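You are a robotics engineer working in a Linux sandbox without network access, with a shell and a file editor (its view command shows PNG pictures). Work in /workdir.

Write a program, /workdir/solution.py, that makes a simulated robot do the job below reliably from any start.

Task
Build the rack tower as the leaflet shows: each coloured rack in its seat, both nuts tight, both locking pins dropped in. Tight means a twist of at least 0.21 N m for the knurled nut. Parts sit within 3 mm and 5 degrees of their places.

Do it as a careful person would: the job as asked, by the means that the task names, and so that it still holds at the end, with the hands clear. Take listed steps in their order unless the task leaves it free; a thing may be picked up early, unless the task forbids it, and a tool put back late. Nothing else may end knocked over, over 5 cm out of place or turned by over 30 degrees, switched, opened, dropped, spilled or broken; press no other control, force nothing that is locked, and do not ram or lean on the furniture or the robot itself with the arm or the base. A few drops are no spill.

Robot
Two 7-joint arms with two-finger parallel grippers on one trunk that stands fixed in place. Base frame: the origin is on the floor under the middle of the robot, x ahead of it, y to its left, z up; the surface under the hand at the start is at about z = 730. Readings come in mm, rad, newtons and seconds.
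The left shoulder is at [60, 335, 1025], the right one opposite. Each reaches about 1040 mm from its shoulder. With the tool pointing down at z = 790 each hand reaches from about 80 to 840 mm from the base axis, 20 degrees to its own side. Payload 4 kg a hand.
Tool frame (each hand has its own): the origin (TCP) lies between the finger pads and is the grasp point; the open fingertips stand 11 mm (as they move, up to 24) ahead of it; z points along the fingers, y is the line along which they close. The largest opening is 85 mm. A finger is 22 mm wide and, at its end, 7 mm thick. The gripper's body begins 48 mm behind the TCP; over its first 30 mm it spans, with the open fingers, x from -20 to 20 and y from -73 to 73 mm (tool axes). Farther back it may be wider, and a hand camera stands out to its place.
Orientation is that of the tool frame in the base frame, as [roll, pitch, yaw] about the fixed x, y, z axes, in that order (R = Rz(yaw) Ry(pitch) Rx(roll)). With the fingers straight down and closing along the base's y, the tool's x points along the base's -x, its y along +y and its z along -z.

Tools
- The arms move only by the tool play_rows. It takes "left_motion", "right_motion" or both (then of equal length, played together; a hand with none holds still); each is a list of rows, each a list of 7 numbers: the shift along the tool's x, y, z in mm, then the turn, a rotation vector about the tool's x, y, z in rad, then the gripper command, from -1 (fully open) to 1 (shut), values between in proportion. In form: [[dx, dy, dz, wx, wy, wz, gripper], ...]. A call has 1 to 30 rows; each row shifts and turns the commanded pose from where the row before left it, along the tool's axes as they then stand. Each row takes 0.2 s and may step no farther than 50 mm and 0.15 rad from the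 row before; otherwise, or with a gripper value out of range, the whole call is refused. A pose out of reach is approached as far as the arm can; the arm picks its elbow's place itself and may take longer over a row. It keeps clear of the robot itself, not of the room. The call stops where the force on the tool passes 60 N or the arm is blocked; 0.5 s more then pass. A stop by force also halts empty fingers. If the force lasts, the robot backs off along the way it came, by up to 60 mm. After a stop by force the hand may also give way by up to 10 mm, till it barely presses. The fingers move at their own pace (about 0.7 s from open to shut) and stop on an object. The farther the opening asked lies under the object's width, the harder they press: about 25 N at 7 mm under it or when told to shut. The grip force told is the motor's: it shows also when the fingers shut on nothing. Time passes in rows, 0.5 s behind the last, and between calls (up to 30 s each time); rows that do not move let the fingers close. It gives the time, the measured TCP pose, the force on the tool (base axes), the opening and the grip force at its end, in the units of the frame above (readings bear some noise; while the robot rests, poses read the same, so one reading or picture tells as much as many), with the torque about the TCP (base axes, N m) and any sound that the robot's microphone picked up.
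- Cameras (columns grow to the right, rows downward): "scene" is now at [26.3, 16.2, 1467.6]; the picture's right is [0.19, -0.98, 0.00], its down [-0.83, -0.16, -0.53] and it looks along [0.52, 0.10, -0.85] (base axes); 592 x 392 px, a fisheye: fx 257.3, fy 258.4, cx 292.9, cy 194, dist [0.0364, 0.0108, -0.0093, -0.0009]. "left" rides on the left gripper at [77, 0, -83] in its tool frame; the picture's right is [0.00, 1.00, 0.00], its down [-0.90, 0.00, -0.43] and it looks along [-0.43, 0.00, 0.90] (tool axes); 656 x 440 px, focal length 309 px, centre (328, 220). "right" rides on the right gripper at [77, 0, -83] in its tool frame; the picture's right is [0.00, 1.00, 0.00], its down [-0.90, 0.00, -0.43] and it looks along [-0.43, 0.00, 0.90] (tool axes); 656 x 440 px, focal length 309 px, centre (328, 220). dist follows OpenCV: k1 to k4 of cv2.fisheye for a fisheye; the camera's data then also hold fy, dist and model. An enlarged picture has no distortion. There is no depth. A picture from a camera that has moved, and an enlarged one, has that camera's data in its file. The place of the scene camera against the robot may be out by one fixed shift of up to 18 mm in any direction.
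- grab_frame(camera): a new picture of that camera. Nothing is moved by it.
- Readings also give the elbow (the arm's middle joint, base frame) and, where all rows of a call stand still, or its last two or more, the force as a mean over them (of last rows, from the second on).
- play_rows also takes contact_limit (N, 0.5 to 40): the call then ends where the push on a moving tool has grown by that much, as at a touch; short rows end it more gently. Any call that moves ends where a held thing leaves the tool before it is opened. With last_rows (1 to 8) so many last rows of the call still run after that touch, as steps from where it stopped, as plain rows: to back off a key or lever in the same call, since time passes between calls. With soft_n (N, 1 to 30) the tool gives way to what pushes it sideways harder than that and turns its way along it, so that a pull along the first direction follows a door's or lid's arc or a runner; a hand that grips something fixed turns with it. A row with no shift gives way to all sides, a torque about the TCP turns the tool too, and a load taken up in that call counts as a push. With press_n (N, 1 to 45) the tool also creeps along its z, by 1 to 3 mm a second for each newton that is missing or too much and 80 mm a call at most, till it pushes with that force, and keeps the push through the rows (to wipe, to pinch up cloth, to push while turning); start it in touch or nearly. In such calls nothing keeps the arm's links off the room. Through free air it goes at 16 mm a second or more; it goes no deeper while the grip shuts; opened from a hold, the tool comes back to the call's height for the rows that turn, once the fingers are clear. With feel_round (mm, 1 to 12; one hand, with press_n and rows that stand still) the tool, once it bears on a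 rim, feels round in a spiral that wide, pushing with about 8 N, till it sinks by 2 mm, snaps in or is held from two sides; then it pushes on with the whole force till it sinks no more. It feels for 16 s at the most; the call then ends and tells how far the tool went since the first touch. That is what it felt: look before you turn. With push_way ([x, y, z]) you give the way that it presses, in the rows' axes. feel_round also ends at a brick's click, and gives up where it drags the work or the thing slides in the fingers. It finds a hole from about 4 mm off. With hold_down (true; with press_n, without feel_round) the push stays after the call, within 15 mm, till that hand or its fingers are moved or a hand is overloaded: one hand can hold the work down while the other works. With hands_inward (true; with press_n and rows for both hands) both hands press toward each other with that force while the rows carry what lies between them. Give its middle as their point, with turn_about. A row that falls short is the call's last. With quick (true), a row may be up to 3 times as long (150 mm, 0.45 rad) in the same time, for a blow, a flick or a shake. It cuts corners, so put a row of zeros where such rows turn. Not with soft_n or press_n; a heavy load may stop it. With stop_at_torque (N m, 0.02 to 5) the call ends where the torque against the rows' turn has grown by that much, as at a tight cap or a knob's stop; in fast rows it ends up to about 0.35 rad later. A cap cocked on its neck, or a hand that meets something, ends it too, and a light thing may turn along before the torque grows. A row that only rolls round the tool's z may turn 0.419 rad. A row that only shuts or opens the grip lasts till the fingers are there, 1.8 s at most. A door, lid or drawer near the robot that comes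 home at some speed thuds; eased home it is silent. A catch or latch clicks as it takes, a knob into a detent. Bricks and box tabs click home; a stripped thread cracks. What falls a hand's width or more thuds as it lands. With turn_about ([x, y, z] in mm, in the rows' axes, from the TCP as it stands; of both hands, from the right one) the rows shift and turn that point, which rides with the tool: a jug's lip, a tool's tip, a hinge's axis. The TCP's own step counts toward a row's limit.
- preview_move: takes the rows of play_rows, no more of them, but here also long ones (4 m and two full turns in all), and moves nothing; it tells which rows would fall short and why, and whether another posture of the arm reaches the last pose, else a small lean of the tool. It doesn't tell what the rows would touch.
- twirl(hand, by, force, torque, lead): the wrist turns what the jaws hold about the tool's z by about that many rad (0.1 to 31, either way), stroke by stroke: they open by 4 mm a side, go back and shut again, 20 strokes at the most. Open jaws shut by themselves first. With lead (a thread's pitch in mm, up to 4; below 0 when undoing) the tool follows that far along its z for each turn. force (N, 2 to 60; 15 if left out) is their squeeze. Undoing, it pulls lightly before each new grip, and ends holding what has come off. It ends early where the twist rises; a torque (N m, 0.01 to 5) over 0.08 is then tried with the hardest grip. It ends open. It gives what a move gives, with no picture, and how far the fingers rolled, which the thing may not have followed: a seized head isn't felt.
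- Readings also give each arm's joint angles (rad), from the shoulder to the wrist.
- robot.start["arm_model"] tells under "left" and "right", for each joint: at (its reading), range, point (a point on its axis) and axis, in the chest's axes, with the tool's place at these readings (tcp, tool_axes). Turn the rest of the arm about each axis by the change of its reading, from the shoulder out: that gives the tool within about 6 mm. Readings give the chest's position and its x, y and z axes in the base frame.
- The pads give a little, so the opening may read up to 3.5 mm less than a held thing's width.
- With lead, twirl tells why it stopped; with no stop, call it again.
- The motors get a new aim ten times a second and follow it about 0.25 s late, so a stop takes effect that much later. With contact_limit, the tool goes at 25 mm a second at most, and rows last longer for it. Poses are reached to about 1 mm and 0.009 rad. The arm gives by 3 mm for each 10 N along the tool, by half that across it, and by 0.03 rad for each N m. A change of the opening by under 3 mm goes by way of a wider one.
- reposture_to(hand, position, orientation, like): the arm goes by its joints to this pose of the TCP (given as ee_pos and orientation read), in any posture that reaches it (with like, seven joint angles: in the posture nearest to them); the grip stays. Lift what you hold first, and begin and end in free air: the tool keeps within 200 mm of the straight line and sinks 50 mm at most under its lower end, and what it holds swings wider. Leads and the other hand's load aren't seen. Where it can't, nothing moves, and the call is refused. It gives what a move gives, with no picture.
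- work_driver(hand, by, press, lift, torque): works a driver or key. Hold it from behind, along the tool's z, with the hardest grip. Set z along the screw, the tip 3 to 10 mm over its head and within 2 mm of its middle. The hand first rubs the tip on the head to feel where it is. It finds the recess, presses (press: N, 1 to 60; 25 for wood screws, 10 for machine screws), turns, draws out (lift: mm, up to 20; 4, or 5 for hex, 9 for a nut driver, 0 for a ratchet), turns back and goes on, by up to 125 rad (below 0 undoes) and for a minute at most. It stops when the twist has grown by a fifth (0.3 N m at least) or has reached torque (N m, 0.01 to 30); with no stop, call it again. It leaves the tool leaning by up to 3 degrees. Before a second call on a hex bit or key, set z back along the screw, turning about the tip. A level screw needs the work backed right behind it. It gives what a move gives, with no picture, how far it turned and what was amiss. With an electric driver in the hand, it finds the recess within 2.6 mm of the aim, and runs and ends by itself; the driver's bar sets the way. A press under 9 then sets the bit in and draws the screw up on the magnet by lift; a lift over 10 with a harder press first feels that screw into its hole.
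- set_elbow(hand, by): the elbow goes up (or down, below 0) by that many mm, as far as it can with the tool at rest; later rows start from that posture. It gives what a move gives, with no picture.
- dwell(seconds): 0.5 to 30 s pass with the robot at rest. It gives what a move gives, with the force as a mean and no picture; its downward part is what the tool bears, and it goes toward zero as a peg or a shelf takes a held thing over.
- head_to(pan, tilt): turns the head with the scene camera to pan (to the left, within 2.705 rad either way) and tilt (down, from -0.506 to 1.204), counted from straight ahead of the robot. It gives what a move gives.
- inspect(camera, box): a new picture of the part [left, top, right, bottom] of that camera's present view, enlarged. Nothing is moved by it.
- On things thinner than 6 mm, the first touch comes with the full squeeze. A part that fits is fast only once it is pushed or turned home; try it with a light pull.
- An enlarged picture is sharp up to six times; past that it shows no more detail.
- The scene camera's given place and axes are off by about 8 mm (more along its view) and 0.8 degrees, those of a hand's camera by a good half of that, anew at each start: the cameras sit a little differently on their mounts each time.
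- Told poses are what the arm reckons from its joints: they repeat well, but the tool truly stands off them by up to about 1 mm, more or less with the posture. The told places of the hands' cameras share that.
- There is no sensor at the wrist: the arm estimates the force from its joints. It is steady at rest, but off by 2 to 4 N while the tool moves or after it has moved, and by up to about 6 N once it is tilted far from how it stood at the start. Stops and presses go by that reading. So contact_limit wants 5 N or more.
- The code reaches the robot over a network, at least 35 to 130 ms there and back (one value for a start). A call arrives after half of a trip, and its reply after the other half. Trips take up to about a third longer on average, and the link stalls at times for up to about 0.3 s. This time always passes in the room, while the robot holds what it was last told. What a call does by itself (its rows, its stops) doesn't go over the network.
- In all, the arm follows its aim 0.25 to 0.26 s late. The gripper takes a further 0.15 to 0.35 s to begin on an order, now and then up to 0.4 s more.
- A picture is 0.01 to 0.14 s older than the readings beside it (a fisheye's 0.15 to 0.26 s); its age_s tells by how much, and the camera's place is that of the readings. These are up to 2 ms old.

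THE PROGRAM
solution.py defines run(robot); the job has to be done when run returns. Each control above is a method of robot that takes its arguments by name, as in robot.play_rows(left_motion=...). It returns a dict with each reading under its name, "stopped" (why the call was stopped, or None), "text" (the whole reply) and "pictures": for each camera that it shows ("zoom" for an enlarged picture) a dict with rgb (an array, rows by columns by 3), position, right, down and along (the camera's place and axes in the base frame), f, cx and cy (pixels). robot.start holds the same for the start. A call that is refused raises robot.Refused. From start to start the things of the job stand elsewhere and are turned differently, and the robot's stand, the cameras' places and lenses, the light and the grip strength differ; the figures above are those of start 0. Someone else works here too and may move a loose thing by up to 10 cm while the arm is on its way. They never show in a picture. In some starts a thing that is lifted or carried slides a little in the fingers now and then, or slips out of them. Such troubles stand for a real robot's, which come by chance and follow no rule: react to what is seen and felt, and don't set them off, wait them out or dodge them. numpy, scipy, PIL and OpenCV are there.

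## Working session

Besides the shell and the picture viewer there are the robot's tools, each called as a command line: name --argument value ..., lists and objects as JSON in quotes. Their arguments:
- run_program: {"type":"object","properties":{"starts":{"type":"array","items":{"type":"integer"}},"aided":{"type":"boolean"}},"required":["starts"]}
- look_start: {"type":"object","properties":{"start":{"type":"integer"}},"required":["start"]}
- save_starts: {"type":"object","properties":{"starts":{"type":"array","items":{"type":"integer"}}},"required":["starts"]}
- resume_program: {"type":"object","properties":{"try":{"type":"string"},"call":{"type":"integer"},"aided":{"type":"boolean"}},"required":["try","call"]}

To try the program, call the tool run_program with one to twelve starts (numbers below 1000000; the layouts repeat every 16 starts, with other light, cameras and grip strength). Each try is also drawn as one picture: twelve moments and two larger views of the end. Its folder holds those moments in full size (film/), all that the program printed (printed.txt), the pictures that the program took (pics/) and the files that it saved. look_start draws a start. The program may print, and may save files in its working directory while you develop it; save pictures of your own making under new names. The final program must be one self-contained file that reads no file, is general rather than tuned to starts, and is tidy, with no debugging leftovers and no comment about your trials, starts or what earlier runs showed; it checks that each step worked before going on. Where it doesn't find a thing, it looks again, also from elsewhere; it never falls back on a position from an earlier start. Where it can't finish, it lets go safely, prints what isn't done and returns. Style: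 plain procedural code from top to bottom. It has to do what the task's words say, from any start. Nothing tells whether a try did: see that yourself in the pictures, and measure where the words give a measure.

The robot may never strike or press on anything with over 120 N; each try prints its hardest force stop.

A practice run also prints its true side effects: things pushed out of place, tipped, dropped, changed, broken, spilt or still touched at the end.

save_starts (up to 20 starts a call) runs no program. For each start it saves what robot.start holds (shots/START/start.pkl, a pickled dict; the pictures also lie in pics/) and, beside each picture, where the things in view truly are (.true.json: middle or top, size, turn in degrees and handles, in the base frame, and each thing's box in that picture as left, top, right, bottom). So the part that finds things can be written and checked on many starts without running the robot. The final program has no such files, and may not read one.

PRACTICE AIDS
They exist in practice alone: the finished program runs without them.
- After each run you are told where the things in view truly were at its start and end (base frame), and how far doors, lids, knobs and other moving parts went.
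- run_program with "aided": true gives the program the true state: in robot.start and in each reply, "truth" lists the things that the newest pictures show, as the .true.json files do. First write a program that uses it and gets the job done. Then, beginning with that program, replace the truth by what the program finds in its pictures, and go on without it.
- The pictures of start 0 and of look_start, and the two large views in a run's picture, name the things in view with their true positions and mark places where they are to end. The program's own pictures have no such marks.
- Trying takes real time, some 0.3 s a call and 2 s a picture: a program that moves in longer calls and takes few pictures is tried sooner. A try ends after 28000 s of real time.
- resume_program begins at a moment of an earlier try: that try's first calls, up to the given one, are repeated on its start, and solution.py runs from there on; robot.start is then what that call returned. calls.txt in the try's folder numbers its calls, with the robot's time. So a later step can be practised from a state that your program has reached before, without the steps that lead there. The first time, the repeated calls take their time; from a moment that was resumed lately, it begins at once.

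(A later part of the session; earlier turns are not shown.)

run_program --starts '[101,103,105,108]' --aided true

```text
start 101: the program ran to its end; ended at 858 s after 540 calls; force stops 0; side effects: none; picture: runs/017_start101/film.png
truly, at the start (base frame, mm): blue half rack middle [768.0, -257.0, 757.0], turned 109.0 degrees; tower spacer middle [557.0, -116.0, 759.0], turned -116.0 degrees; red half rack middle [632.0, -271.0, 760.0], turned -179.0 degrees; tower spacer middle [761.0, 88.0, 751.0], turned -2.0 degrees; tower shelf middle [481.0, 370.0, 763.0], turned -90.0 degrees; yellow half rack middle [696.0, -145.0, 760.0], turned -127.0 degrees; tower spacer middle [700.0, -38.0, 759.0], turned -43.0 degrees; green half rack middle [388.0, -113.0, 757.0], turned 69.0 degrees; tower spacer middle [370.0, 191.0, 751.0], turned -151.0 degrees; tower shelf middle [586.0, 370.0, 763.0], turned -90.0 degrees; white half rack middle [490.0, -265.0, 760.0], turned -49.0 degrees; tower spacer middle [717.0, 44.0, 759.0], turned -106.0 degrees; pink half rack middle [495.0, -120.0, 760.0], turned -90.0 degrees; tower spacer middle [385.0, -34.0, 751.0], turned -31.0 degrees; tower top plate middle [691.0, 370.0, 766.0], turned -90.0 degrees; locking pin middle [644.0, -326.0, 831.0], turned -90.0 degrees
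truly, at the end (base frame, mm): blue half rack middle [827.0, -208.0, 752.0], turned 36.0 degrees; tower spacer middle [557.0, -116.0, 759.0], turned -116.0 degrees; red half rack middle [632.0, -271.0, 760.0], turned -179.0 degrees; tower spacer middle [621.0, 192.0, 775.0], turned 58.0 degrees; tower shelf middle [481.0, 370.0, 763.0], turned -90.0 degrees; yellow half rack middle [696.0, -145.0, 760.0], turned -126.0 degrees; green half rack middle [388.0, -113.0, 757.0], turned 69.0 degrees; tower spacer middle [620.0, -32.0, 775.0], turned 147.0 degrees; tower shelf middle [586.0, 370.0, 763.0], turned -90.0 degrees; white half rack middle [490.0, -265.0, 760.0], turned -49.0 degrees; tower spacer middle [618.0, 49.0, 758.0], turned -126.0 degrees; pink half rack middle [495.0, -120.0, 760.0], turned -90.0 degrees; tower spacer middle [385.0, -34.0, 751.0], turned -31.0 degrees; tower top plate middle [691.0, 370.0, 766.0], turned -90.0 degrees; locking pin middle [644.0, -326.0, 831.0], turned -90.0 degrees; locking pin middle [704.0, -326.0, 831.0], turned -90.0 degrees
Not done: blue rack, red rack, shelf, spacer, spacer, yellow rack, green rack, shelf, spacer, spacer, white rack, pink rack, top plate, nut, nut, pin, pin

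start 103: the program ran to its end; ended at 1251 s after 920 calls; force stops 0; side effects: none; picture: runs/017_start103/film.png
truly, at the start (base frame, mm): blue half rack middle [528.0, -355.0, 758.0], turned 6.0 degrees; tower spacer middle [382.0, -69.0, 751.0], turned -41.0 degrees; red half rack middle [726.0, 77.0, 760.0], turned -87.0 degrees; tower spacer middle [579.0, -119.0, 759.0], turned 24.0 degrees; tower shelf middle [481.0, 370.0, 763.0], turned -90.0 degrees; yellow half rack middle [833.0, -227.0, 752.0], turned -170.0 degrees; tower spacer middle [691.0, -130.0, 759.0], turned 132.0 degrees; green half rack middle [452.0, -232.0, 760.0], turned -55.0 degrees; tower spacer middle [780.0, 160.0, 740.0], turned 98.0 degrees; tower shelf middle [586.0, 370.0, 763.0], turned -90.0 degrees; white half rack middle [650.0, -225.0, 760.0], turned 33.0 degrees; tower spacer middle [511.0, 175.0, 759.0], turned -51.0 degrees; pink half rack middle [471.0, -72.0, 760.0], turned 14.0 degrees; tower spacer middle [468.0, 176.0, 759.0], turned 160.0 degrees; tower top plate middle [754.0, 443.0, 756.0], turned -98.0 degrees; locking pin middle [644.0, -326.0, 831.0], turned -90.0 degrees
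truly, at the end (base frame, mm): blue half rack middle [620.0, 131.0, 770.0], turned 90.0 degrees; tower spacer middle [620.0, -32.0, 775.0], turned 79.0 degrees; red half rack middle [461.0, 105.0, 760.0], turned -90.0 degrees; tower spacer middle [579.0, -119.0, 759.0], turned 24.0 degrees; tower shelf middle [481.0, 370.0, 763.0], turned -90.0 degrees; yellow half rack middle [833.0, -227.0, 752.0], turned -170.0 degrees; tower spacer middle [691.0, -130.0, 759.0], turned 132.0 degrees; green half rack middle [452.0, -232.0, 760.0], turned -55.0 degrees; tower spacer middle [780.0, 160.0, 740.0], turned 98.0 degrees; tower shelf middle [586.0, 370.0, 763.0], turned -90.0 degrees; white half rack middle [650.0, -225.0, 760.0], turned 33.0 degrees; tower spacer middle [626.0, 8.0, 758.0], turned -52.0 degrees; pink half rack middle [471.0, -72.0, 760.0], turned 14.0 degrees; tower spacer middle [620.0, 192.0, 775.0], turned 174.0 degrees; tower top plate middle [754.0, 443.0, 756.0], turned -98.0 degrees; locking pin middle [644.0, -326.0, 831.0], turned -90.0 degrees
Not done: red rack, shelf, spacer, spacer, yellow rack, green rack, shelf, spacer, spacer, white rack, pink rack, top plate, nut, nut, pin, pin

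start 105: the program ran to its end; ended at 1322 s after 771 calls; force stops 0; side effects: none; picture: runs/017_start105/film.png
truly, at the start (base frame, mm): blue half rack middle [677.0, -186.0, 760.0], turned -5.0 degrees; tower spacer middle [434.0, 117.0, 751.0], turned -94.0 degrees; red half rack middle [640.0, -70.0, 760.0], turned -90.0 degrees; tower spacer middle [809.0, 317.0, 751.0], turned 167.0 degrees; tower shelf middle [531.0, 420.0, 763.0], turned -90.0 degrees; yellow half rack middle [457.0, -15.0, 760.0], turned 175.0 degrees; tower spacer middle [728.0, -88.0, 759.0], turned -121.0 degrees; green half rack middle [573.0, -242.0, 760.0], turned 51.0 degrees; tower spacer middle [469.0, -141.0, 759.0], turned -44.0 degrees; tower shelf middle [636.0, 420.0, 763.0], turned -90.0 degrees; white half rack middle [826.0, -152.0, 756.0], turned -77.0 degrees; tower spacer middle [472.0, 256.0, 759.0], turned -52.0 degrees; pink half rack middle [530.0, 126.0, 760.0], turned 84.0 degrees; tower spacer middle [788.0, 112.0, 759.0], turned 82.0 degrees; tower top plate middle [832.0, 480.0, 761.0], turned 161.0 degrees; locking pin middle [693.0, -275.0, 831.0], turned -90.0 degrees
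truly, at the end (base frame, mm): blue half rack middle [671.0, 179.0, 770.0], turned 90.0 degrees; tower spacer middle [434.0, 117.0, 751.0], turned -94.0 degrees; red half rack middle [669.0, 81.0, 770.0], turned -90.0 degrees; tower spacer middle [670.0, 242.0, 826.0], turned 148.0 degrees; tower shelf middle [588.0, 259.0, 773.0], turned -73.0 degrees; yellow half rack middle [670.0, 179.0, 821.0], turned 90.0 degrees; tower spacer middle [670.0, 18.0, 826.0], turned -135.0 degrees; green half rack middle [672.0, 80.0, 821.0], turned -90.0 degrees; tower spacer middle [670.0, 243.0, 775.0], turned 127.0 degrees; tower shelf middle [662.0, 130.0, 813.0], turned -90.0 degrees; white half rack middle [826.0, -152.0, 756.0], turned -77.0 degrees; tower spacer middle [671.0, 18.0, 775.0], turned -97.0 degrees; pink half rack middle [525.0, 129.0, 760.0], turned 84.0 degrees; tower top plate middle [833.0, 480.0, 761.0], turned 161.0 degrees; locking pin middle [693.0, -275.0, 831.0], turned -90.0 degrees; locking pin middle [754.0, -274.0, 831.0], turned -90.0 degrees
Not done: shelf, spacer, spacer, white rack, pink rack, top plate, nut, nut, pin, pin

start 108: the program ran to its end; ended at 682 s after 422 calls; force stops 0; side effects: none; picture: runs/017_start108/film.png
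truly, at the start (base frame, mm): blue half rack middle [720.0, -351.0, 757.0], turned -49.0 degrees; tower spacer middle [361.0, -100.0, 759.0], turned -144.0 degrees; red half rack middle [352.0, -190.0, 759.0], turned -142.0 degrees; tower spacer middle [685.0, -52.0, 759.0], turned -117.0 degrees; tower shelf middle [431.0, 270.0, 763.0], turned -90.0 degrees; yellow half rack middle [622.0, -215.0, 760.0], turned 103.0 degrees; tower spacer middle [340.0, 16.0, 751.0], turned 21.0 degrees; green half rack middle [524.0, -344.0, 760.0], turned 109.0 degrees; tower spacer middle [325.0, -28.0, 740.0], turned 96.0 degrees; tower shelf middle [536.0, 270.0, 763.0], turned -90.0 degrees; white half rack middle [422.0, -434.0, 760.0], turned 33.0 degrees; tower spacer middle [328.0, 128.0, 751.0], turned 8.0 degrees; pink half rack middle [364.0, -295.0, 760.0], turned -94.0 degrees; tower spacer middle [482.0, 43.0, 759.0], turned 173.0 degrees; tower top plate middle [658.0, 306.0, 766.0], turned 95.0 degrees; locking pin middle [594.0, -426.0, 831.0], turned -90.0 degrees
truly, at the end (base frame, mm): blue half rack middle [759.0, -286.0, 756.0], turned -46.0 degrees; tower spacer middle [571.0, -132.0, 775.0], turned -39.0 degrees; red half rack middle [352.0, -190.0, 759.0], turned -142.0 degrees; tower spacer middle [570.0, 92.0, 775.0], turned 150.0 degrees; tower shelf middle [431.0, 270.0, 763.0], turned -90.0 degrees; yellow half rack middle [622.0, -215.0, 760.0], turned 103.0 degrees; tower spacer middle [340.0, 16.0, 751.0], turned 21.0 degrees; green half rack middle [524.0, -344.0, 760.0], turned 109.0 degrees; tower spacer middle [325.0, -28.0, 740.0], turned 96.0 degrees; tower shelf middle [536.0, 270.0, 763.0], turned -90.0 degrees; white half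 rack middle [422.0, -434.0, 760.0], turned 33.0 degrees; tower spacer middle [328.0, 128.0, 751.0], turned 8.0 degrees; pink half rack middle [364.0, -295.0, 760.0], turned -94.0 degrees; tower spacer middle [482.0, 43.0, 759.0], turned 173.0 degrees; tower top plate middle [658.0, 306.0, 766.0], turned 95.0 degrees; locking pin middle [594.0, -426.0, 831.0], turned -90.0 degrees
Not done: blue rack, red rack, shelf, spacer, spacer, yellow rack, green rack, shelf, spacer, spacer, white rack, pink rack, top plate, nut, nut, pin, pin
```

```bash
cd /workdir; cat dev/lg.sh; for s in 101 108; do echo "#### $s"; grep -n "DROPPED\|== step" runs/017_start$s/log.txt | cut -c1-150; done
```

```text
#!/bin/bash
# lg.sh run fromstep [tostep]
awk -v a=$2 -v b=${3:-99} '/== step/{s=$4} s+0>=a && s+0<=b' /workdir/runs/$1/log.txt | sed -E 's/ +/ /g; s/\[ /[/g; s/ \]/]/g; s/stopped in row ([0-9]+) \((left|right) hand\): the force on the tool changed.*/TOUCH/; s/play_rows \{.contact_limit.: ([0-9]+)\}/c\1/; s/-0\.([] ])/0\1/g; s/([0-9])\.([] ])/\1\2/g' | cut -c1-${W:-170}
#### 101
3:108 == step 1 call 84 ('spacer', 'spacer', (0, 112, 16))
9:160   DROPPED spacer [626.  66. 840.] w 0.0
27:327 == step 2 call 214 ('spacer', 'spacer', (0, -112, 16))
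33:355   DROPPED spacer [585.  69. 843.] w 0.0
59:483 == step 3 call 303 ('rack', 'blue rack', (0, 50, 10))
64:507   DROPPED blue rack [ 666. -122.  912.] w 0.0
#### 108
7:110 == step 1 call 84 ('spacer', 'spacer', (0, 112, 16))
14:163   DROPPED spacer [625.  97. 904.] w 0.0
29:238 == step 2 call 142 ('spacer', 'spacer', (0, -112, 16))
45:305 == step 3 call 175 ('rack', 'blue rack', (0, 50, 10))
52:322   DROPPED blue rack [ 703. -267.  828.] w 0.0
```

```bash
cd /workdir; cat dev/debug.py; cat dev/rv.py; cat dev/t_v.py
```

```text
# ---- practice only
import pickle, time, traceback, os
from PIL import Image
np.set_printoptions(precision=2, suppress=True, linewidth=200)
_L = open('log.txt', 'w'); _S = SimpleNamespace(n=0, job=None, truth=[], older=[], calls=0)
def _log(*a): print(f"{_S.job.now['time']:.0f}" if _S.job else '', *a, file=_L, flush=True)
def _d(a, b): s = step_of(inv(a) @ b); return np.r_[s[:3], np.degrees(s[3:])].round(1)
def _w(a, b): return np.r_[b[:3, 3] - a[:3, 3], np.degrees(rotation_vector(b @ inv(a)))].round(1)
class _Spy:
    def __init__(s, r): s.r = r; s.start = r.start; s.Refused = r.Refused
    def __getattr__(s, k):
        def f(**kw):
            try: o = getattr(s.r, k)(**kw)
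            except s.r.Refused as e: _log('REFUSED', k, str(e)[:300]); raise
            _S.calls += 1
            if k == 'grab_frame': _S.pic = o['pictures'][kw['camera']]; _S.older = [t for t in _S.truth + _S.older if all(t['name'] != u['name'] for u in o.get('truth', []))][:12]; _S.truth = o.get('truth', [])
            elif k == 'preview_move':
                if any('fall short' in x for x in o): _log('PREVIEW', o['text'][:300].replace('\n', ' '))
            elif k != 'dwell':
                h = kw.get('hand') or ('left' if 'left_motion' in kw else 'right')
                opt = {a: b for a, b in kw.items() if 'motion' not in a and a not in ('position', 'orientation', 'like')}
                snd = [x for x in o['text'].split('\n') if 'sound' in x.lower() or 'hear' in x.lower()]
                if opt or o['stopped'] or snd: _log('  #%d' % _S.calls, k, opt, 'F', np.array(o[h + '_wrist_force']), 'w', o[h + '_gripper_width'], o['stopped'] or '', *snd)
                if k not in ('play_rows', 'reposture_to') or 'press_n' in kw: _log('   TEXT', ' | '.join(x for x in o['text'].split('\n') if not x.startswith(('left_', 'right_', 'chest', 'head', 'time')))[:700])
            return o
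        return f
def _wrap(name, after):
    inner = globals()[name]
    def outer(*a, **k):
        t = time.process_time(); r = inner(*a, **k); after(r, time.process_time() - t, *a, **k); return r
    globals()[name] = outer
def _look(v, dt, job, hand):
    _S.view = v; _S.n += 1; p = dict(_S.pic); p['reading'] = {a: b for a, b in job.now.items() if a not in ('pictures', 'text')}; p.pop('rgb')
    Image.fromarray(_S.pic['rgb']).save(f'v{_S.n:03}.png', compress_level=1)
    p.update(camera=v['camera'], tool=v['tool'], truth=_S.truth, state=_state(job)); pickle.dump(p, open(f'v{_S.n:03}.pkl', 'wb'))
def _state(job): return {k: v for k, v in vars(job).items() if k not in ('robot', 'now')}
def _true(kind, pose):
    mid = place_of(pose, MODELS[kind]['middle']); T = [t for t in _S.truth + _S.older if kind.replace('pin', 'locking') in t['name']]
    if not T: return ''
    t = min(T, key=lambda t: norm(mid - t['centre'])); return f"true{(t['centre'] - mid).round(0)} tilt {t['tilt']}"
_wrap('look', _look)
_wrap('track', lambda r, dt, job, thing, *a, **k: _log(f' v{_S.n} track', thing['name'], thing['pose'][:3, 3].round(), _w(thing['pose'], r[0]), f'sup {r[1]:.2f}', _true(thing['kind'], r[0])))
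_wrap('in_hand', lambda r, dt, job, view: _log(f' v{_S.n} in_hand', _w(shift(z=-14) @ job.held['pose'] @ inv(job.held['pose']) @ shift(z=14), shift(z=-14) @ r[0] @ inv(job.held['pose']) @ shift(z=14)), f'sup {r[1]:.2f} {dt:.1f}s', _true(job.held['thing']['kind'], view['tool'] @ r[0])))
_wrap('seat_error', lambda r, dt, *a: _log('  seat', r[:3, 3].round(2)))
_wrap('lower', lambda r, dt, job, aim, feel: _log('  left', round(r, 1), 'off', _w(aim, held_pose(job))))
_fb = follow_base
def follow_base(job, hand, goal):
    b = job.base.copy(); _fb(job, hand, goal); _log('BOARD', _w(b, job.base))
_wrap('check_seat', lambda r, dt, job, hand, thing, goal, slipped: _log(f' v{_S.n} seat check', slipped, _w(goal['pose'], thing['pose']), f'sup {support(MODELS[thing["kind"]], thing["pose"], [_S.view], scene(job, thing))[0]:.2f}', _true(thing['kind'], goal['pose'])))
_wrap('put_back', lambda r, dt, job: _log('PUT BACK, still held:', bool(job.held)))
_wrap('change_posture', lambda r, dt, job, hand, goal: _log('CHANGE POSTURE', hand, joints_of(job, hand), posture(hand, goal)))
_wrap('free_up', lambda r, dt, job, thing: _log('FREE UP', thing['name'], r))
_wrap('screw_down', lambda r, dt, job, aim: _log('  screwed', r, round(height_left(job, aim), 1)))
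_wrap('line_up', lambda r, dt, job, goal: r is None and _log('LINE UP failed, w', width_of(job, job.held['hand'])))
_wrap('travel', lambda r, dt, job, hand, goal: (not r or abs(joints_of(job, hand) - posture(hand, goal, joints_of(job, hand))).max() > 0.8) and _log('  travel', hand, r, goal[:3, 3].round(), _w(goal, tool_of(job, hand)), joints_of(job, hand)))
_wrap('take_stock', lambda r, dt, job, views, *a, **k: (_log(f'STOCK v{_S.n}', len(views), 'views', f'{dt:.0f}s', missing(job), *[f"{t['name']}{middle_of(t).round()}/{np.degrees(lean_of(t['pose'])):.0f}/{t['support']:.2f} {_true(t['kind'], t['pose']) if len(views) < 20 else ''}" for t in job.things if 'seen' not in t and (len(views) < 20 or t['support'] < 0.65)]), [t.update(seen=1) for t in job.things]))
_take, _build, _run, _first = take, build, run, first_survey
def take(job, thing, plan):
    g = plan['grip']; _log('take', thing['name'], thing['pose'][:3, 3].round(), plan['hand'], f"cost {plan['cost']:.1f}", 'lean', np.degrees(rotation_vector(g['pose'] @ turn('x', np.pi))).round(), 'seat' if plan['goal']['seat'] else f"relay {plan['goal']['pose'][:3, 3].round()}")
    r = _take(job, thing, plan); _log('  took', r, 'w', width_of(job, plan['hand'])); return r
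def build(job, *step):
    _S.step += 1
    if _S.step <= RESUME.get('step', 0): return True
    if _S.step > RESUME.get('last', 99): return False
    _log(f'== step {_S.step} call {_S.calls}', step); pickle.dump(_state(job), open(f'step{_S.step}.pkl', 'wb')); return _build(job, *step)
def first_survey(job):
    _S.job = job; _S.step = 0
    if RESUME.get('state'):
        vars(job).update(pickle.loads(RESUME['state'])); job.board = getattr(job, 'board', None) if getattr(job, 'board', None) is not None else job.base.copy(); job.fixed = [(BOARD, job.board), (MODELS['base']['solids'], job.base)]; [t.setdefault('fallen', False) for t in job.things]; return True
    r = _first(job); _log('base', r and job.base[:3, 3], r and [step_of(e[0])[:3] for e in job.errors.values()]); return r
if RESUME.get('inject'): exec(RESUME['inject'])
def run(robot):
    try: _run(_Spy(robot))
    except Exception: _log(traceback.format_exc()); print(traceback.format_exc()[-600:])
    _log('END cpu', round(time.process_time()), 'calls', _S.calls, 'views', _S.n)
from data import *
use(globals(),'abcdefgh')
def lv(run,n):
    path=f'/workdir/runs/{run}/v{n:03}'; v=loadv(path); p=pickle.load(open(path+'.pkl','rb')); v['camera']=p['camera']; v['tool']=p['tool']
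    v['gripper']=(v['gripper'][0],p['tool']); v['truth']=p['truth']; job=SimpleNamespace(**p['state']); job.now=p['reading']
    if job.base is not None: job.board=getattr(job,'board',job.base.copy()); job.fixed=[(BOARD,job.board),(MODELS['base']['solids'],job.base)]
    return v,job
def raw(v,box=(178,60,478,360),scale=2,gain=.6):
    return cv2.resize((255*(v['rgb'][box[1]:box[3],box[0]:box[2]]/255)**gain).astype('u1'),None,fx=scale,fy=scale,interpolation=cv2.INTER_CUBIC)
from rv import *
# t_v.py run:n:x,y,z:halfsize ...  crops about a world point
ims=[]
for a in sys.argv[1:]:
    run,n,p,h=a.split(':'); v,job=lv(run,int(n)); p=np.array(list(map(float,p.split(',')))); uv=project(v,p[None])[0]; r=int(float(h)*v['f']/norm(p-v['camera'][:3,3]))
    im=np.pad(v['rgb'],((300,300),(300,300),(0,0))); u,w=(uv+300).astype(int); c=im[max(w-r,0):w+r,max(u-r,0):u+r]
    ims.append(cv2.resize((255*(c/255)**.8).astype('u1'),(280,280),interpolation=cv2.INTER_CUBIC) if c.size else np.zeros((280,280,3),'u1'))
sheet(ims,'view/a.png',4)
```

```bash
cd /workdir; W=200 dev/lg.sh 017_start101 3; echo; W=200 dev/lg.sh 017_start108 3
```

```text
483 == step 3 call 303 ('rack', 'blue rack', (0, 50, 10))
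483 take blue rack [765 -258 734] right cost 3.7 lean [8 8 90] relay [460 5 738]
496 v64 track blue rack [765 -258 734] [-0.5 1 0.1 0 0 0.2] sup 0.68 true[1 0 1] tilt 7
496 #310 c12 F [-1.3 -0.7 0.3] w 85.3 
502 took True w 54.9
507 DROPPED blue rack [666 -122 912] w 0.0
507 travel right False [458 5 805] [208.8 -125.8 138.8 -2.4 5.1 3.5] [0.55 0.85 0.48 0.93 -0.31 1.35 -1.68]
507 LINE UP failed, w 0.0
507 PUT BACK, still held: True
528 STOCK v68 4 views 8s {} blue rack[826 -209 751]/180/0.72 true[1 1 1] tilt 180
528 FREE UP blue rack False
553 STOCK v72 4 views 2s {'rack': 1}
611 STOCK v84 12 views 9s {'rack': 1} pin[643 -327 830]/1/0.59 true[1 1 1] tilt 1 pin[701 -327 829]/2/0.66 true[-57 1 2] tilt 1 spacer[829 -244 740]/90/0.48 true[-209 212 35] tilt 0
611 STOCK v84 12 views 27s {'rack': 1}
611 STOCK v84 12 views 138s {} blue rack[826 -210 751]/180/0.84 true[1 2 1] tilt 180
611 FREE UP blue rack False
658 STOCK v88 4 views 4s {'rack': 1, 'spacer': 1}
716 STOCK v100 12 views 7s {'rack': 1, 'spacer': 1}
716 STOCK v100 12 views 29s {'rack': 1, 'spacer': 1}
716 STOCK v100 12 views 154s {'spacer': 1} blue rack[826 -209 751]/180/0.66 true[1 1 1] tilt 180
716 FREE UP blue rack False
763 STOCK v104 4 views 5s {'rack': 1, 'spacer': 1}
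824 STOCK v116 12 views 13s {'rack': 1} pin[704 -326 830]/1/0.67 true[-60 0 1] tilt 1 spacer[588 505 752]/89/0.54 true[33 -313 23] tilt 0
824 STOCK v116 12 views 28s {'rack': 1}
824 STOCK v116 12 views 140s {} blue rack[827 -209 751]/180/0.67 true[0 1 1] tilt 180
824 FREE UP blue rack False
858 END cpu 732 calls 540 views 116

305 == step 3 call 175 ('rack', 'blue rack', (0, 50, 10))
305 take blue rack [719 -351 735] right cost 0.1 lean [-9 9 90] seat
311 travel right True [724 -345 833] [-0.8 -0.9 0.9 -0.1 0 -0.1] [-0.28 1.24 -1.14 0.89 1.2 1.51 1.77]
312 v38 track blue rack [719 -351 735] [-0.4 0.8 0 0.2 0.1 0.2] sup 0.74 true[-1 -1 0] tilt 6
312 #180 c12 F [4.8 1.1 1.8] w 75.6 
318 took True w 53.1
318 #184 play_rows {} F [1.9 -0.8 1.6] w 67.2 heard: thud
322 DROPPED blue rack [703 -267 828] w 0.0
322 travel right False [570 28 814] [132.6 -294.6 42.4 0.1 8.3 -168.8] [-0.21 1.19 -1.14 0.93 1.11 1.52 1.15]
322 LINE UP failed, w 0.0
322 PUT BACK, still held: True
331 travel right True [565 7 1011] [0.3 0.3 0.6 0 -0.1 -0.2] [0.09 1.01 -1.35 0.92 0.87 1.62 0.76]
338 BOARD [0 0 0 0 0 0]
346 travel right True [722 -227 970] [0.4 0.1 0.4 0.1 -0.1 0.3] [-0.11 1.11 -1.14 0.58 0.91 1.68 0.73]
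357 travel right True [598 -280 948] [-0.7 -0.2 1 0.1 0.1 0.1] [-0.65 0.55 -1 2.16 1.99 0.48 -1.82]
358 STOCK v45 4 views 8s {} blue rack[759 -285 757]/103/0.70 true[0 -1 -1] tilt 102
358 FREE UP blue rack False
374 travel right True [763 -279 974] [-0.1 0.2 -0.6 -0.1 -0.1 0.1] [-0.23 1.15 -1.21 0.49 0.87 1.61 0.86]
385 STOCK v49 4 views 3s {'rack': 1}
439 travel right True [366 -407 1001] [-0.3 -0.6 -0.1 0.1 -0.2 0] [-1.02 0.05 -0.95 2 0.23 1.03 -1.2]
440 STOCK v61 12 views 4s {'rack': 1}
440 STOCK v61 12 views 27s {'rack': 1}
440 STOCK v61 12 views 134s {} blue rack[758 -287 755]/174/0.46 true[1 1 1] tilt 102
440 FREE UP blue rack False
479 travel right True [761 -280 974] [0 0.7 -1 -0.2 0 0] [-0.23 1.13 -1.1 0.51 0.76 1.58 0.87]
491 STOCK v65 4 views 3s {'rack': 1}
498 travel right True [330 -520 1120] [0.4 -0.2 0.4 0.1 0.1 0] [-1.61 0.13 -1.12 1.56 0.12 1.53 0.14]
546 travel right True [374 -338 1001] [0.2 -0.5 0 0 -0.1 -0.1] [-1.47 0.28 -1.53 2 0.17 1.03 0.8]
548 STOCK v77 12 views 6s {'rack': 1}
548 STOCK v77 12 views 29s {'rack': 1}
548 STOCK v77 12 views 134s {} blue rack[756 -287 757]/169/0.59 true[3 1 -1] tilt 102
548 FREE UP blue rack False
595 STOCK v81 4 views 2s {'rack': 1}
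649 STOCK v93 12 views 6s {'rack': 1}
649 STOCK v93 12 views 30s {} blue rack[742 -174 789]/90/0.52 true[17 -112 -33] tilt 102
649 FREE UP blue rack False
682 END cpu 519 calls 422 views 93
```

```bash
cd /workdir; cat dev/t_p2.py; W=170 dev/lg.sh 017_start103 4 | grep -v "travel" | head -90
```

```text
from rv import *
# t_p2.py run step name : plans for a thing in the saved state (or run vN)
run,st,name=sys.argv[1:4]
job=SimpleNamespace(**(pickle.load(open(f'runs/{run}/step{st}.pkl','rb')) if st[0]!='v' else pickle.load(open(f'runs/{run}/{st}.pkl','rb'))['state'])); job.board=getattr(job,'board',job.base.copy()); job.fixed=[(BOARD,job.board),(MODELS['base']['solids'],job.base)]
kind,_,place=[s for s in leaflet_steps() if s[1]==name][-1]; goal=seat_goal(kind,place,job.base)
for th in loose(job):
    if th['name']!=name: continue
    for k in range(5):
        maps=relief(scene(job,th)); o=takings(kind,th['pose'],maps); t=time.time()
        print(name,middle_of(th).round(),np.degrees(lean_of(th['pose'])).round(),'takings',[(x['hand'],round(x['cost'],1),x['grip']['cost']) for x in o[:6]])
        p=plan_for(job,th,goal)
        if not p: print(' no plan',time.time()-t); break
        print('  ->',p['hand'],round(p['cost'],1),np.degrees(rotation_vector(p['grip']['pose']@turn('x',np.pi))).round(),p['goal']['seat'],p['goal']['pose'][:3,3].round(),np.degrees(lean_of(p['goal']['pose'])).round(),f'{time.time()-t:.1f}s')
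        if p['goal']['seat']: break
        th['pose']=p['goal']['pose']
372 == step 4 call 242 ('rack', 'red rack', (0, -50, 10))
372 take red rack [726 77 737] left cost 0.1 lean [-9 9 90] seat
384 v54 track red rack [726 77 737] [0.4 0 0 0 0 -0.2] sup 0.87 true[0 0 1] tilt 0
384 #249 c12 F [-0.2 -1.2 1.6] w 75.2 
390 took True w 52.9
394 v55 in_hand [-0.3 0 -0.1 0.1 0.4 0] sup 0.84 0.0s true[-1 1 0] tilt 1
394 seat [0.26 -0.15 0]
395 #257 c10 F [-0.6 0 1.5] w 52.9 TOUCH
397 left 18.4 off [1.3 -1 18.4 0 -0.4 -0.1]
400 v56 in_hand [-0.1 0 -0.1 0 0.1 0] sup 0.84 0.0s true[0 1 0] tilt 1
400 seat [0.27 -0.2 0]
401 #263 c10 F [-0.1 -0.8 1.1] w 52.9 TOUCH
403 left 18.7 off [1.3 0.6 18.7 0 -0.2 0]
406 v57 in_hand [-0.1 0.1 0.1 0 -0.1 0] sup 0.85 0.0s true[-1 1 0] tilt 1
406 seat [0.34 -0.62 0]
407 #269 c10 F [0.1 0 1.4] w 52.9 TOUCH
409 left 18.7 off [1.4 -0.6 18.7 -0.2 -0.3 0.1]
412 v58 in_hand [0.5 -0.1 0.1 0 0 0] sup 0.84 0.0s true[0 1 0] tilt 1
412 seat [0.44 -0.21 0]
413 #275 c10 F [0 -0.4 2] w 52.9 TOUCH
415 left 18.3 off [1.2 -0.7 18.3 -0.3 -0.2 0]
419 #281 c10 F [-0.5 -1 0.9] w 52.9 
424 PUT BACK, still held: False
439 BOARD [0 0 0 0 0 0]
439 take red rack [724 77 737] left cost 0.7 lean [20 -20 88] seat
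443 v62 track red rack [724 77 737] [-0.8 0.5 0 0 0 -0.3] sup 0.88 true[1 0 1] tilt 0
443 #300 c12 F [0.7 -1.7 0.2] w 75.2 
449 took True w 53.1
453 v63 in_hand [0.5 0 -0.3 0.1 0.2 -0.1] sup 0.82 0.0s true[0 0 0] tilt 0
453 seat [0.06 0.37 0]
454 #308 c10 F [0.3 -1.6 0.4] w 53.1 TOUCH
456 left 19.1 off [0.3 -1 19.1 -0.1 -0.3 0.1]
458 v64 in_hand [-0.1 0.1 -0.2 0 0.2 0.1] sup 0.82 0.0s true[0 0 0] tilt 0
458 seat [-0.29 0.47 0]
459 #314 c10 F [-0.8 -1.8 1.1] w 53.1 TOUCH
461 left 19.1 off [0.6 -0.8 19.1 -0.4 0.1 -0.1]
464 v65 in_hand [-0.3 0.1 0.2 0 -0.1 0] sup 0.88 0.0s true[0 0 0] tilt 1
464 seat [-0.17 0.66 0]
465 #320 c10 F [-0.1 -1.4 1.5] w 53.1 TOUCH
467 left 18.5 off [-0.1 -1.3 18.5 -0.4 -0.1 -0.3]
470 v66 in_hand [0.1 0 -0.1 0 0 0] sup 0.83 0.0s true[-1 0 0] tilt 0
470 seat [-0.17 0.64 0]
471 #326 c10 F [-0.5 -1.8 0.1] w 53.1 TOUCH
472 left 18.8 off [-0.3 -0.9 18.8 -0.3 -0.3 0]
477 #332 c10 F [-0.5 -2.4 -0.5] w 53.1 
482 PUT BACK, still held: False
495 BOARD [0 0 0 0 0 0]
495 take red rack [721 77 737] left cost 2.0 lean [-9 9 90] seat
503 v70 track red rack [721 77 737] [0.6 -0.3 0 0 0 0.2] sup 0.88 true[0 0 1] tilt 0
503 #351 c12 F [-1.3 -0.6 1.8] w 75.2 
510 took True w 52.9
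514 v71 in_hand [-0.7 0.1 -0.3 0.1 0.3 0.1] sup 0.85 0.0s true[0 1 1] tilt 0
514 seat [0.54 -0.26 0]
515 #359 c10 F [0.6 -1.1 -0.1] w 52.9 TOUCH
517 left 18.7 off [1.3 -0.5 18.7 -0.4 -0.2 -0.1]
520 v72 in_hand [0.1 -0.2 0.2 -0.1 0 -0.1] sup 0.85 0.0s true[0 1 0] tilt 0
520 seat [0.18 -0.78 0]
521 #365 c10 F [-0.4 -0.3 0.7] w 52.9 TOUCH
523 left 18.6 off [1.1 -0.7 18.6 -0.1 -0.1 0.1]
526 v73 in_hand [0 0.1 -0.2 0 0 0.1] sup 0.85 0.0s true[-1 1 0] tilt 0
526 seat [0.31 -0.2 0]
527 #371 c10 F [-0.2 -1.4 0.4] w 52.9 TOUCH
528 left 18.9 off [-0.2 1.1 18.9 -0.1 0 0]
532 v74 in_hand [0.2 0 0.1 0 0.1 0] sup 0.85 0.0s true[0 1 0] tilt 0
532 seat [0.38 -0.09 0]
533 #377 c10 F [-0.5 -1.2 1.1] w 52.9 TOUCH
535 left 18.5 off [1.6 -0.3 18.5 0 -0.3 0]
541 #383 c10 F [-0.1 -1.8 1.4] w 52.9 TOUCH
547 PUT BACK, still held: False
562 BOARD [0 0 0 0 0 0]
562 take red rack [722 76 737] left cost 2.0 lean [0 0 90] seat
566 v78 track red rack [722 76 737] [0 1.1 0 0 0 0.1] sup 0.87 true[0 0 1] tilt 0
566 #402 c12 F [1.9 -1 1.1] w 75.2 
572 took True w 53.1
583 v79 in_hand [0 0 -0.1 -0.1 0.2 0.1] sup 0.87 0.0s true[0 2 0] tilt 0
583 seat [0.27 -0.23 0]
585 #412 c10 F [-0.2 -1.5 1.4] w 52.9 TOUCH
587 left 18.1 off [0.3 -1.3 18.1 0 -0.1 -0.2]
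590 v80 in_hand [0 0 0 0 0 0] sup 0.87 0.0s true[-1 1 1] tilt 0
590 seat [0.38 -0.22 0]
590 #418 c10 F [0.6 -1.2 1.7] w 52.9 TOUCH
592 left 18.0 off [0.9 -1 18 -0.4 -0.3 0.2]
595 v81 in_hand [0.1 -0.2 0.1 -0.1 0 -0.1] sup 0.86 0.0s true[0 1 0] tilt 0
595 seat [0.2 0.02 0]
596 #424 c10 F [-1.2 -1 0.8] w 52.9 TOUCH
598 left 18.1 off [0.3 -0.8 18.2 -0.2 -0.2 -0.2]
601 v82 in_hand [0.1 0.1 -0.1 0 0.1 0.1] sup 0.87 0.0s true[-1 1 0] tilt 0
601 seat [0.23 -0.11 0]
602 #430 c10 F [-0.3 -1.2 0.5] w 52.9 TOUCH
604 left 18.1 off [0.1 -0.7 18.1 -0.2 -0.2 -0.4]
```

```bash
cd /workdir; grep -n "DROPPED" runs/017_start105/log.txt | cut -c1-100; W=190 dev/lg.sh 017_start105 10 | grep -v "travel" | head -60
```

```text
9:153   DROPPED spacer [669. 242. 934.] w 0.0
53:338   DROPPED red rack [617. -28. 954.] w 0.0
74:420   DROPPED shelf [667. 182. 958.] w 0.0
102:645   DROPPED spacer [727. 263. 924.] w 0.0
123:763   DROPPED spacer [670.  18. 935.] w 0.0
145:893   DROPPED yellow rack [610.  95. 863.] w 0.0
1029 == step 10 call 589 ('shelf', 'shelf', (0, 0, 109))
1083 STOCK v131 12 views 26s {'shelf': 1}
1083 STOCK v131 12 views 39s {'shelf': 1}
1083 STOCK v131 12 views 106s {'shelf': 1}
1163 STOCK v143 12 views 27s {'shelf': 1}
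1163 STOCK v143 12 views 40s {'shelf': 1}
1163 STOCK v143 12 views 109s {'shelf': 1}
1239 STOCK v155 12 views 28s {} shelf[419 35 751]/2/0.41 true[243 95 62] tilt 0
1239 take shelf [429 36 734] left cost 0.0 lean [0 0 0] seat
1275 v156 track shelf [429 36 734] [-0.9 -2.4 0 -0.1 0.1 -0.6] sup 0.20 true[244 97 62] tilt 0
1292 STOCK v160 4 views 24s {'shelf': 1}
1292 took False w 85.0
1322 END cpu 839 calls 771 views 160
```

```bash
cd /workdir; W=200 dev/lg.sh 017_start103 1 3 | grep -v "travel\|in_hand\|seat \[\|c1[02] F" | head -60; echo; W=200 dev/lg.sh 017_start101 1 2 | grep -v "travel\|in_hand\|seat \[\|c1[02] F" | head -60
```

```text
105 == step 1 call 84 ('spacer', 'spacer', (0, 112, 16))
105 take spacer [468 176 738] right cost 1.3 lean [0 -55 0] seat
140 v21 track spacer [468 176 738] [0.8 -0.1 0 0 0 0] sup 0.86 true[0 0 0] tilt 0
146 took True w 19.6
160 left -0.5 off [0.7 -0.8 -0.5 -0.1 0 0]
164 v23 seat check False [0.9 -0.5 0 0 0 0] sup 0.82 true[0 0 0] tilt 0
164 == step 2 call 101 ('spacer', 'spacer', (0, -112, 16))
164 take spacer [511 175 738] right cost 1.2 lean [0 -55 0] seat
172 v24 track spacer [511 175 738] [0.9 -0.2 0 0 0 0] sup 0.82 true[-1 0 0] tilt 0
178 took True w 18.9
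178 #110 play_rows {} F [-0.9 2.4 0.2] w 33.1 heard: thud
183 DROPPED spacer [654 7 909] w 0.0
183 LINE UP failed, w 0.0
183 PUT BACK, still held: True
194 BOARD [0 0 0 0 0 0]
210 STOCK v31 4 views 3s {'spacer': 1}
235 STOCK v35 4 views 3s {'spacer': 1}
284 STOCK v47 12 views 4s {'spacer': 1}
284 STOCK v47 12 views 3s {'spacer': 1}
284 STOCK v47 12 views 19s {'spacer': 1}
284 take spacer [382 -69 730] right cost 1.3 lean [0 -55 0] seat
317 v48 track spacer [382 -69 730] [0.1 -0.7 0 0 0 0] sup 0.86 true[0 1 0] tilt 0
324 took True w 19.1
339 left -1.0 off [0.5 -0.1 -1 0.1 -0.1 0.2]
344 v50 seat check False [1.1 -0.3 0 0 0 0] sup 0.81 true[0 0 0] tilt 0
344 == step 3 call 225 ('rack', 'blue rack', (0, 50, 10))
344 take blue rack [527 -349 736] right cost 0.2 lean [-9 9 90] seat
352 v51 track blue rack [527 -349 736] [0.8 -1.6 0.1 -0.2 0 -0.1] sup 0.81 true[0 1 0] tilt 13
359 took True w 53.1
368 left 0.1 off [0.2 0.8 0.1 -0.2 -0.2 0]
372 v53 seat check False [0.8 0.5 0 0 0 0.1] sup 0.82 true[0 1 0] tilt 0

108 == step 1 call 84 ('spacer', 'spacer', (0, 112, 16))
108 take spacer [716 44 738] left cost 1.4 lean [0 -55 0] seat
150 v21 track spacer [716 44 738] [-0.3 0.2 0 0 0 0] sup 0.86 true[1 0 0] tilt 0
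156 took True w 19.2
156 #95 play_rows {} F [0.4 0.6 0.2] w 33.3 heard: thud
160 DROPPED spacer [626 66 840] w 0.0
160 LINE UP failed, w 0.0
160 PUT BACK, still held: True
174 BOARD [0 0 0 0 0 0]
194 STOCK v28 4 views 3s {'spacer': 1}
224 STOCK v32 4 views 3s {'spacer': 1}
282 STOCK v44 12 views 5s {} spacer[588 505 752]/93/0.54 true[-218 -314 -1] tilt 0
282 take spacer [761 88 730] left cost 1.4 lean [0 -55 0] seat
300 v45 track spacer [761 88 730] [-0.2 0.3 0 0 0 0] sup 0.86 true[1 0 0] tilt 0
307 took True w 20.0
322 left 0.4 off [0.8 0.1 0.4 0 -0.2 -0.1]
327 v47 seat check False [0.6 0.7 0 0.1 0 0] sup 0.81 true[1 0 0] tilt 0
327 == step 2 call 214 ('spacer', 'spacer', (0, -112, 16))
327 take spacer [369 191 730] right cost 1.5 lean [0 -55 0] seat
343 v48 track spacer [369 191 730] [0.4 -0.5 0 0 0 0] sup 0.80 true[0 1 0] tilt 0
349 took True w 20.0
355 DROPPED spacer [585 69 843] w 0.0
355 LINE UP failed, w 0.0
355 PUT BACK, still held: True
368 BOARD [0 0 0 0 0 0]
386 STOCK v55 4 views 3s {} spacer[546 133 748]/90/0.84 true[0 1 0] tilt 90
386 take spacer [539 113 748] right cost 4.8 lean [87 27 27] relay [439 30 748]
399 v56 track spacer [539 113 748] [-0.8 1.2 0.1 0 0 0] sup 0.62 true[1 0 0] tilt 90
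406 took True w 42.1
414 left -0.2 off [-0.1 0.1 -0.2 0 0.1 0.1]
417 take spacer [439 30 748] left cost 1.5 lean [0 -55 0] seat
432 v58 track spacer [439 30 748] [-0.2 1 -0.2 0 0 0.3] sup 0.84 true[0 0 0] tilt 90
438 took True w 20.0
447 #286 play_rows {'press_n': 12, 'feel_round': 4, 'push_way': [-0.8214790886039381, 0.0037593585872072455, 0.5702262482641922]} F [-0.2 0.4 0.9] w 20.0 
447 TEXT left joints allow a turn about the tool's z of: [5.76, -5.411]
464 left 0.5 off [0.2 0.4 0.5 0 -0.3 -0.2]
482 BOARD [0 0 0 0 0 0]
483 v63 seat check False [0.2 0.2 0 -0.1 0 0] sup 0.73 true[0 0 0] tilt 0
```

```bash
cd /workdir; W=200 dev/lg.sh 017_start105 5 5 | grep -v "travel\|in_hand\|seat \[\|c1[02] F" | head -40; python3 dev/t_p2.py 017_start101 v69 "blue rack"; python3 dev/t_p2.py 017_start108 v46 "blue rack"
```

```text
404 == step 5 call 260 ('shelf', 'shelf', (0, 0, 58))
404 take shelf [540 420 746] left cost 0.0 lean [0 0 0] seat
410 v55 track shelf [540 420 746] [0.6 0.2 0 0 0 0] sup 0.76 true[0 -1 0] tilt 0
416 took True w 5.9
416 #269 play_rows {} F [0.3 1.1 -1.5] w 19.9 heard: thud
420 DROPPED shelf [667 182 958] w 0.0
420 LINE UP failed, w 0.0
420 PUT BACK, still held: True
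435 BOARD [0 0 0 0 0 0]
455 STOCK v62 4 views 48s {'shelf': 1} pink rack[526 129 758]/31/0.35 true[1 -3 2] tilt 0
507 STOCK v66 4 views 49s {} pink rack[525 127 759]/162/0.76 true[2 -1 1] tilt 0 shelf[601 266 781]/12/0.42 true[7 -4 -19] tilt 165
507 take shelf [596 263 762] left cost 0.2 lean [0 0 0] seat
549 v67 track shelf [596 263 762] [2.4 -0.1 0 0.1 0 0.8] sup 0.28 true[4 -4 -19] tilt 165
569 STOCK v71 4 views 37s {'shelf': 1}
569 took False w 85.0
569 take shelf [645 420 746] left cost 0.0 lean [0 0 0] seat
602 v72 track shelf [645 420 746] [0.1 -0.2 0 0 0 0.1] sup 0.78 true[0 0 0] tilt 0
607 took True w 5.9
624 left 0.2 off [0.9 0 0.2 0.1 -0.1 0.1]
627 v75 seat check False [1.3 0.3 0 0 0 0.2] sup 0.81 true[1 0 -1] tilt 0Traceback (most recent call last):
  File "/workdir/dev/t_p2.py", line 4, in <module>
    job=SimpleNamespace(**(pickle.load(open(f'runs/{run}/step{st}.pkl','rb')) if st[0]!='v' else pickle.load(open(f'runs/{run}/{st}.pkl','rb'))['state'])); job.board=getattr(job,'board',job.base.copy()); job.fixed=[(BOARD,job.board),(MODELS['base']['solids'],job.base)]
                                                                                                             ~~~~^^^^^^^^^^^^^^^^^^^^^^^^^^^^^
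FileNotFoundError: [Errno 2] No such file or directory: 'runs/017_start101/v69.pkl'
Traceback (most recent call last):
  File "/workdir/dev/t_p2.py", line 4, in <module>
    job=SimpleNamespace(**(pickle.load(open(f'runs/{run}/step{st}.pkl','rb')) if st[0]!='v' else pickle.load(open(f'runs/{run}/{st}.pkl','rb'))['state'])); job.board=getattr(job,'board',job.base.copy()); job.fixed=[(BOARD,job.board),(MODELS['base']['solids'],job.base)]
                                                                                                             ~~~~^^^^^^^^^^^^^^^^^^^^^^^^^^^^^
FileNotFoundError: [Errno 2] No such file or directory: 'runs/017_start108/v46.pkl'
```

```bash
cd /workdir; python3 dev/t_p2.py 017_start101 v069 "blue rack"; python3 dev/t_p2.py 017_start108 v046 "blue rack"; python3 dev/t_v.py 017_start101:{25,26,28,30}:618,49,758:60 017_start103:{28,29,32,33}:626,8,758:60 017_start108:{42,43,44,45}:759,-286,756:80 017_start105:{63,64,66,67}:600,262,765:150
```

```text
(no output)
```

View /workdir/view/a.png

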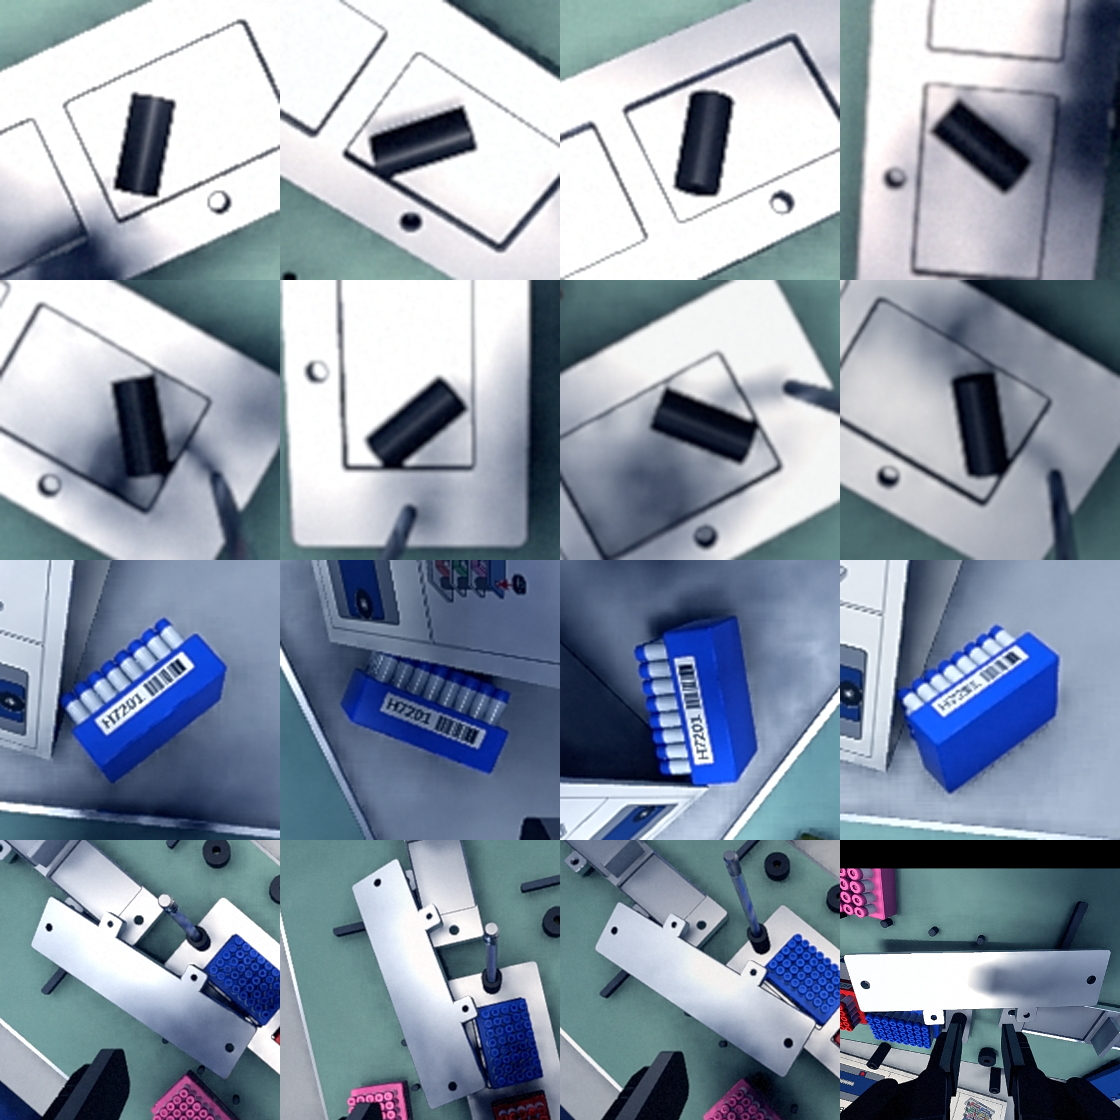

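```bash
cd /workdir; ls runs/017_start108/film | head -20; python3 - <<'E'
from PIL import Image
a=Image.open('/workdir/runs/017_start108/v043.png'); b=Image.open('/workdir/runs/017_start108/v045.png'); c=Image.open('/workdir/runs/017_start101/v065.png'); d=Image.open('/workdir/runs/017_start101/v067.png')
W=Image.new('RGB',(1312,880)); W.paste(a,(0,0)); W.paste(b,(656,0)); W.paste(c,(0,440)); W.paste(d,(656,440)); W.resize((1100,738)).save('/workdir/view/a.png')
E
cat dev/t_ts.py
```

```text
00_0s.png
01_24s.png
02_47s.png
03_77s.png
04_104s.png
05_162s.png
06_216s.png
07_281s.png
08_352s.png
09_437s.png
10_578s.png
11_682s.png
from rv import *
# t_ts.py run:lastview:count:x,y:forgetname  : take_stock on recorded views
for c in sys.argv[1:]:
    run,n,k,p,name=c.split(':'); V=[lv(run,i) for i in range(int(n)-int(k)+1,int(n)+1)]; job=V[-1][1]; views=[v for v,_ in V]
    before=list(job.things); t0=time.time()
    take_stock(job,views,around(frame(np.r_[eval(p),0]),190),True)
    print(c,missing(job),f'{time.time()-t0:.0f}s',[f"{t['name']}{middle_of(t).round()}/{np.degrees(lean_of(t['pose'])):.0f}/{t['support']:.2f}" for t in job.things if all(t is not b for b in before)])
```

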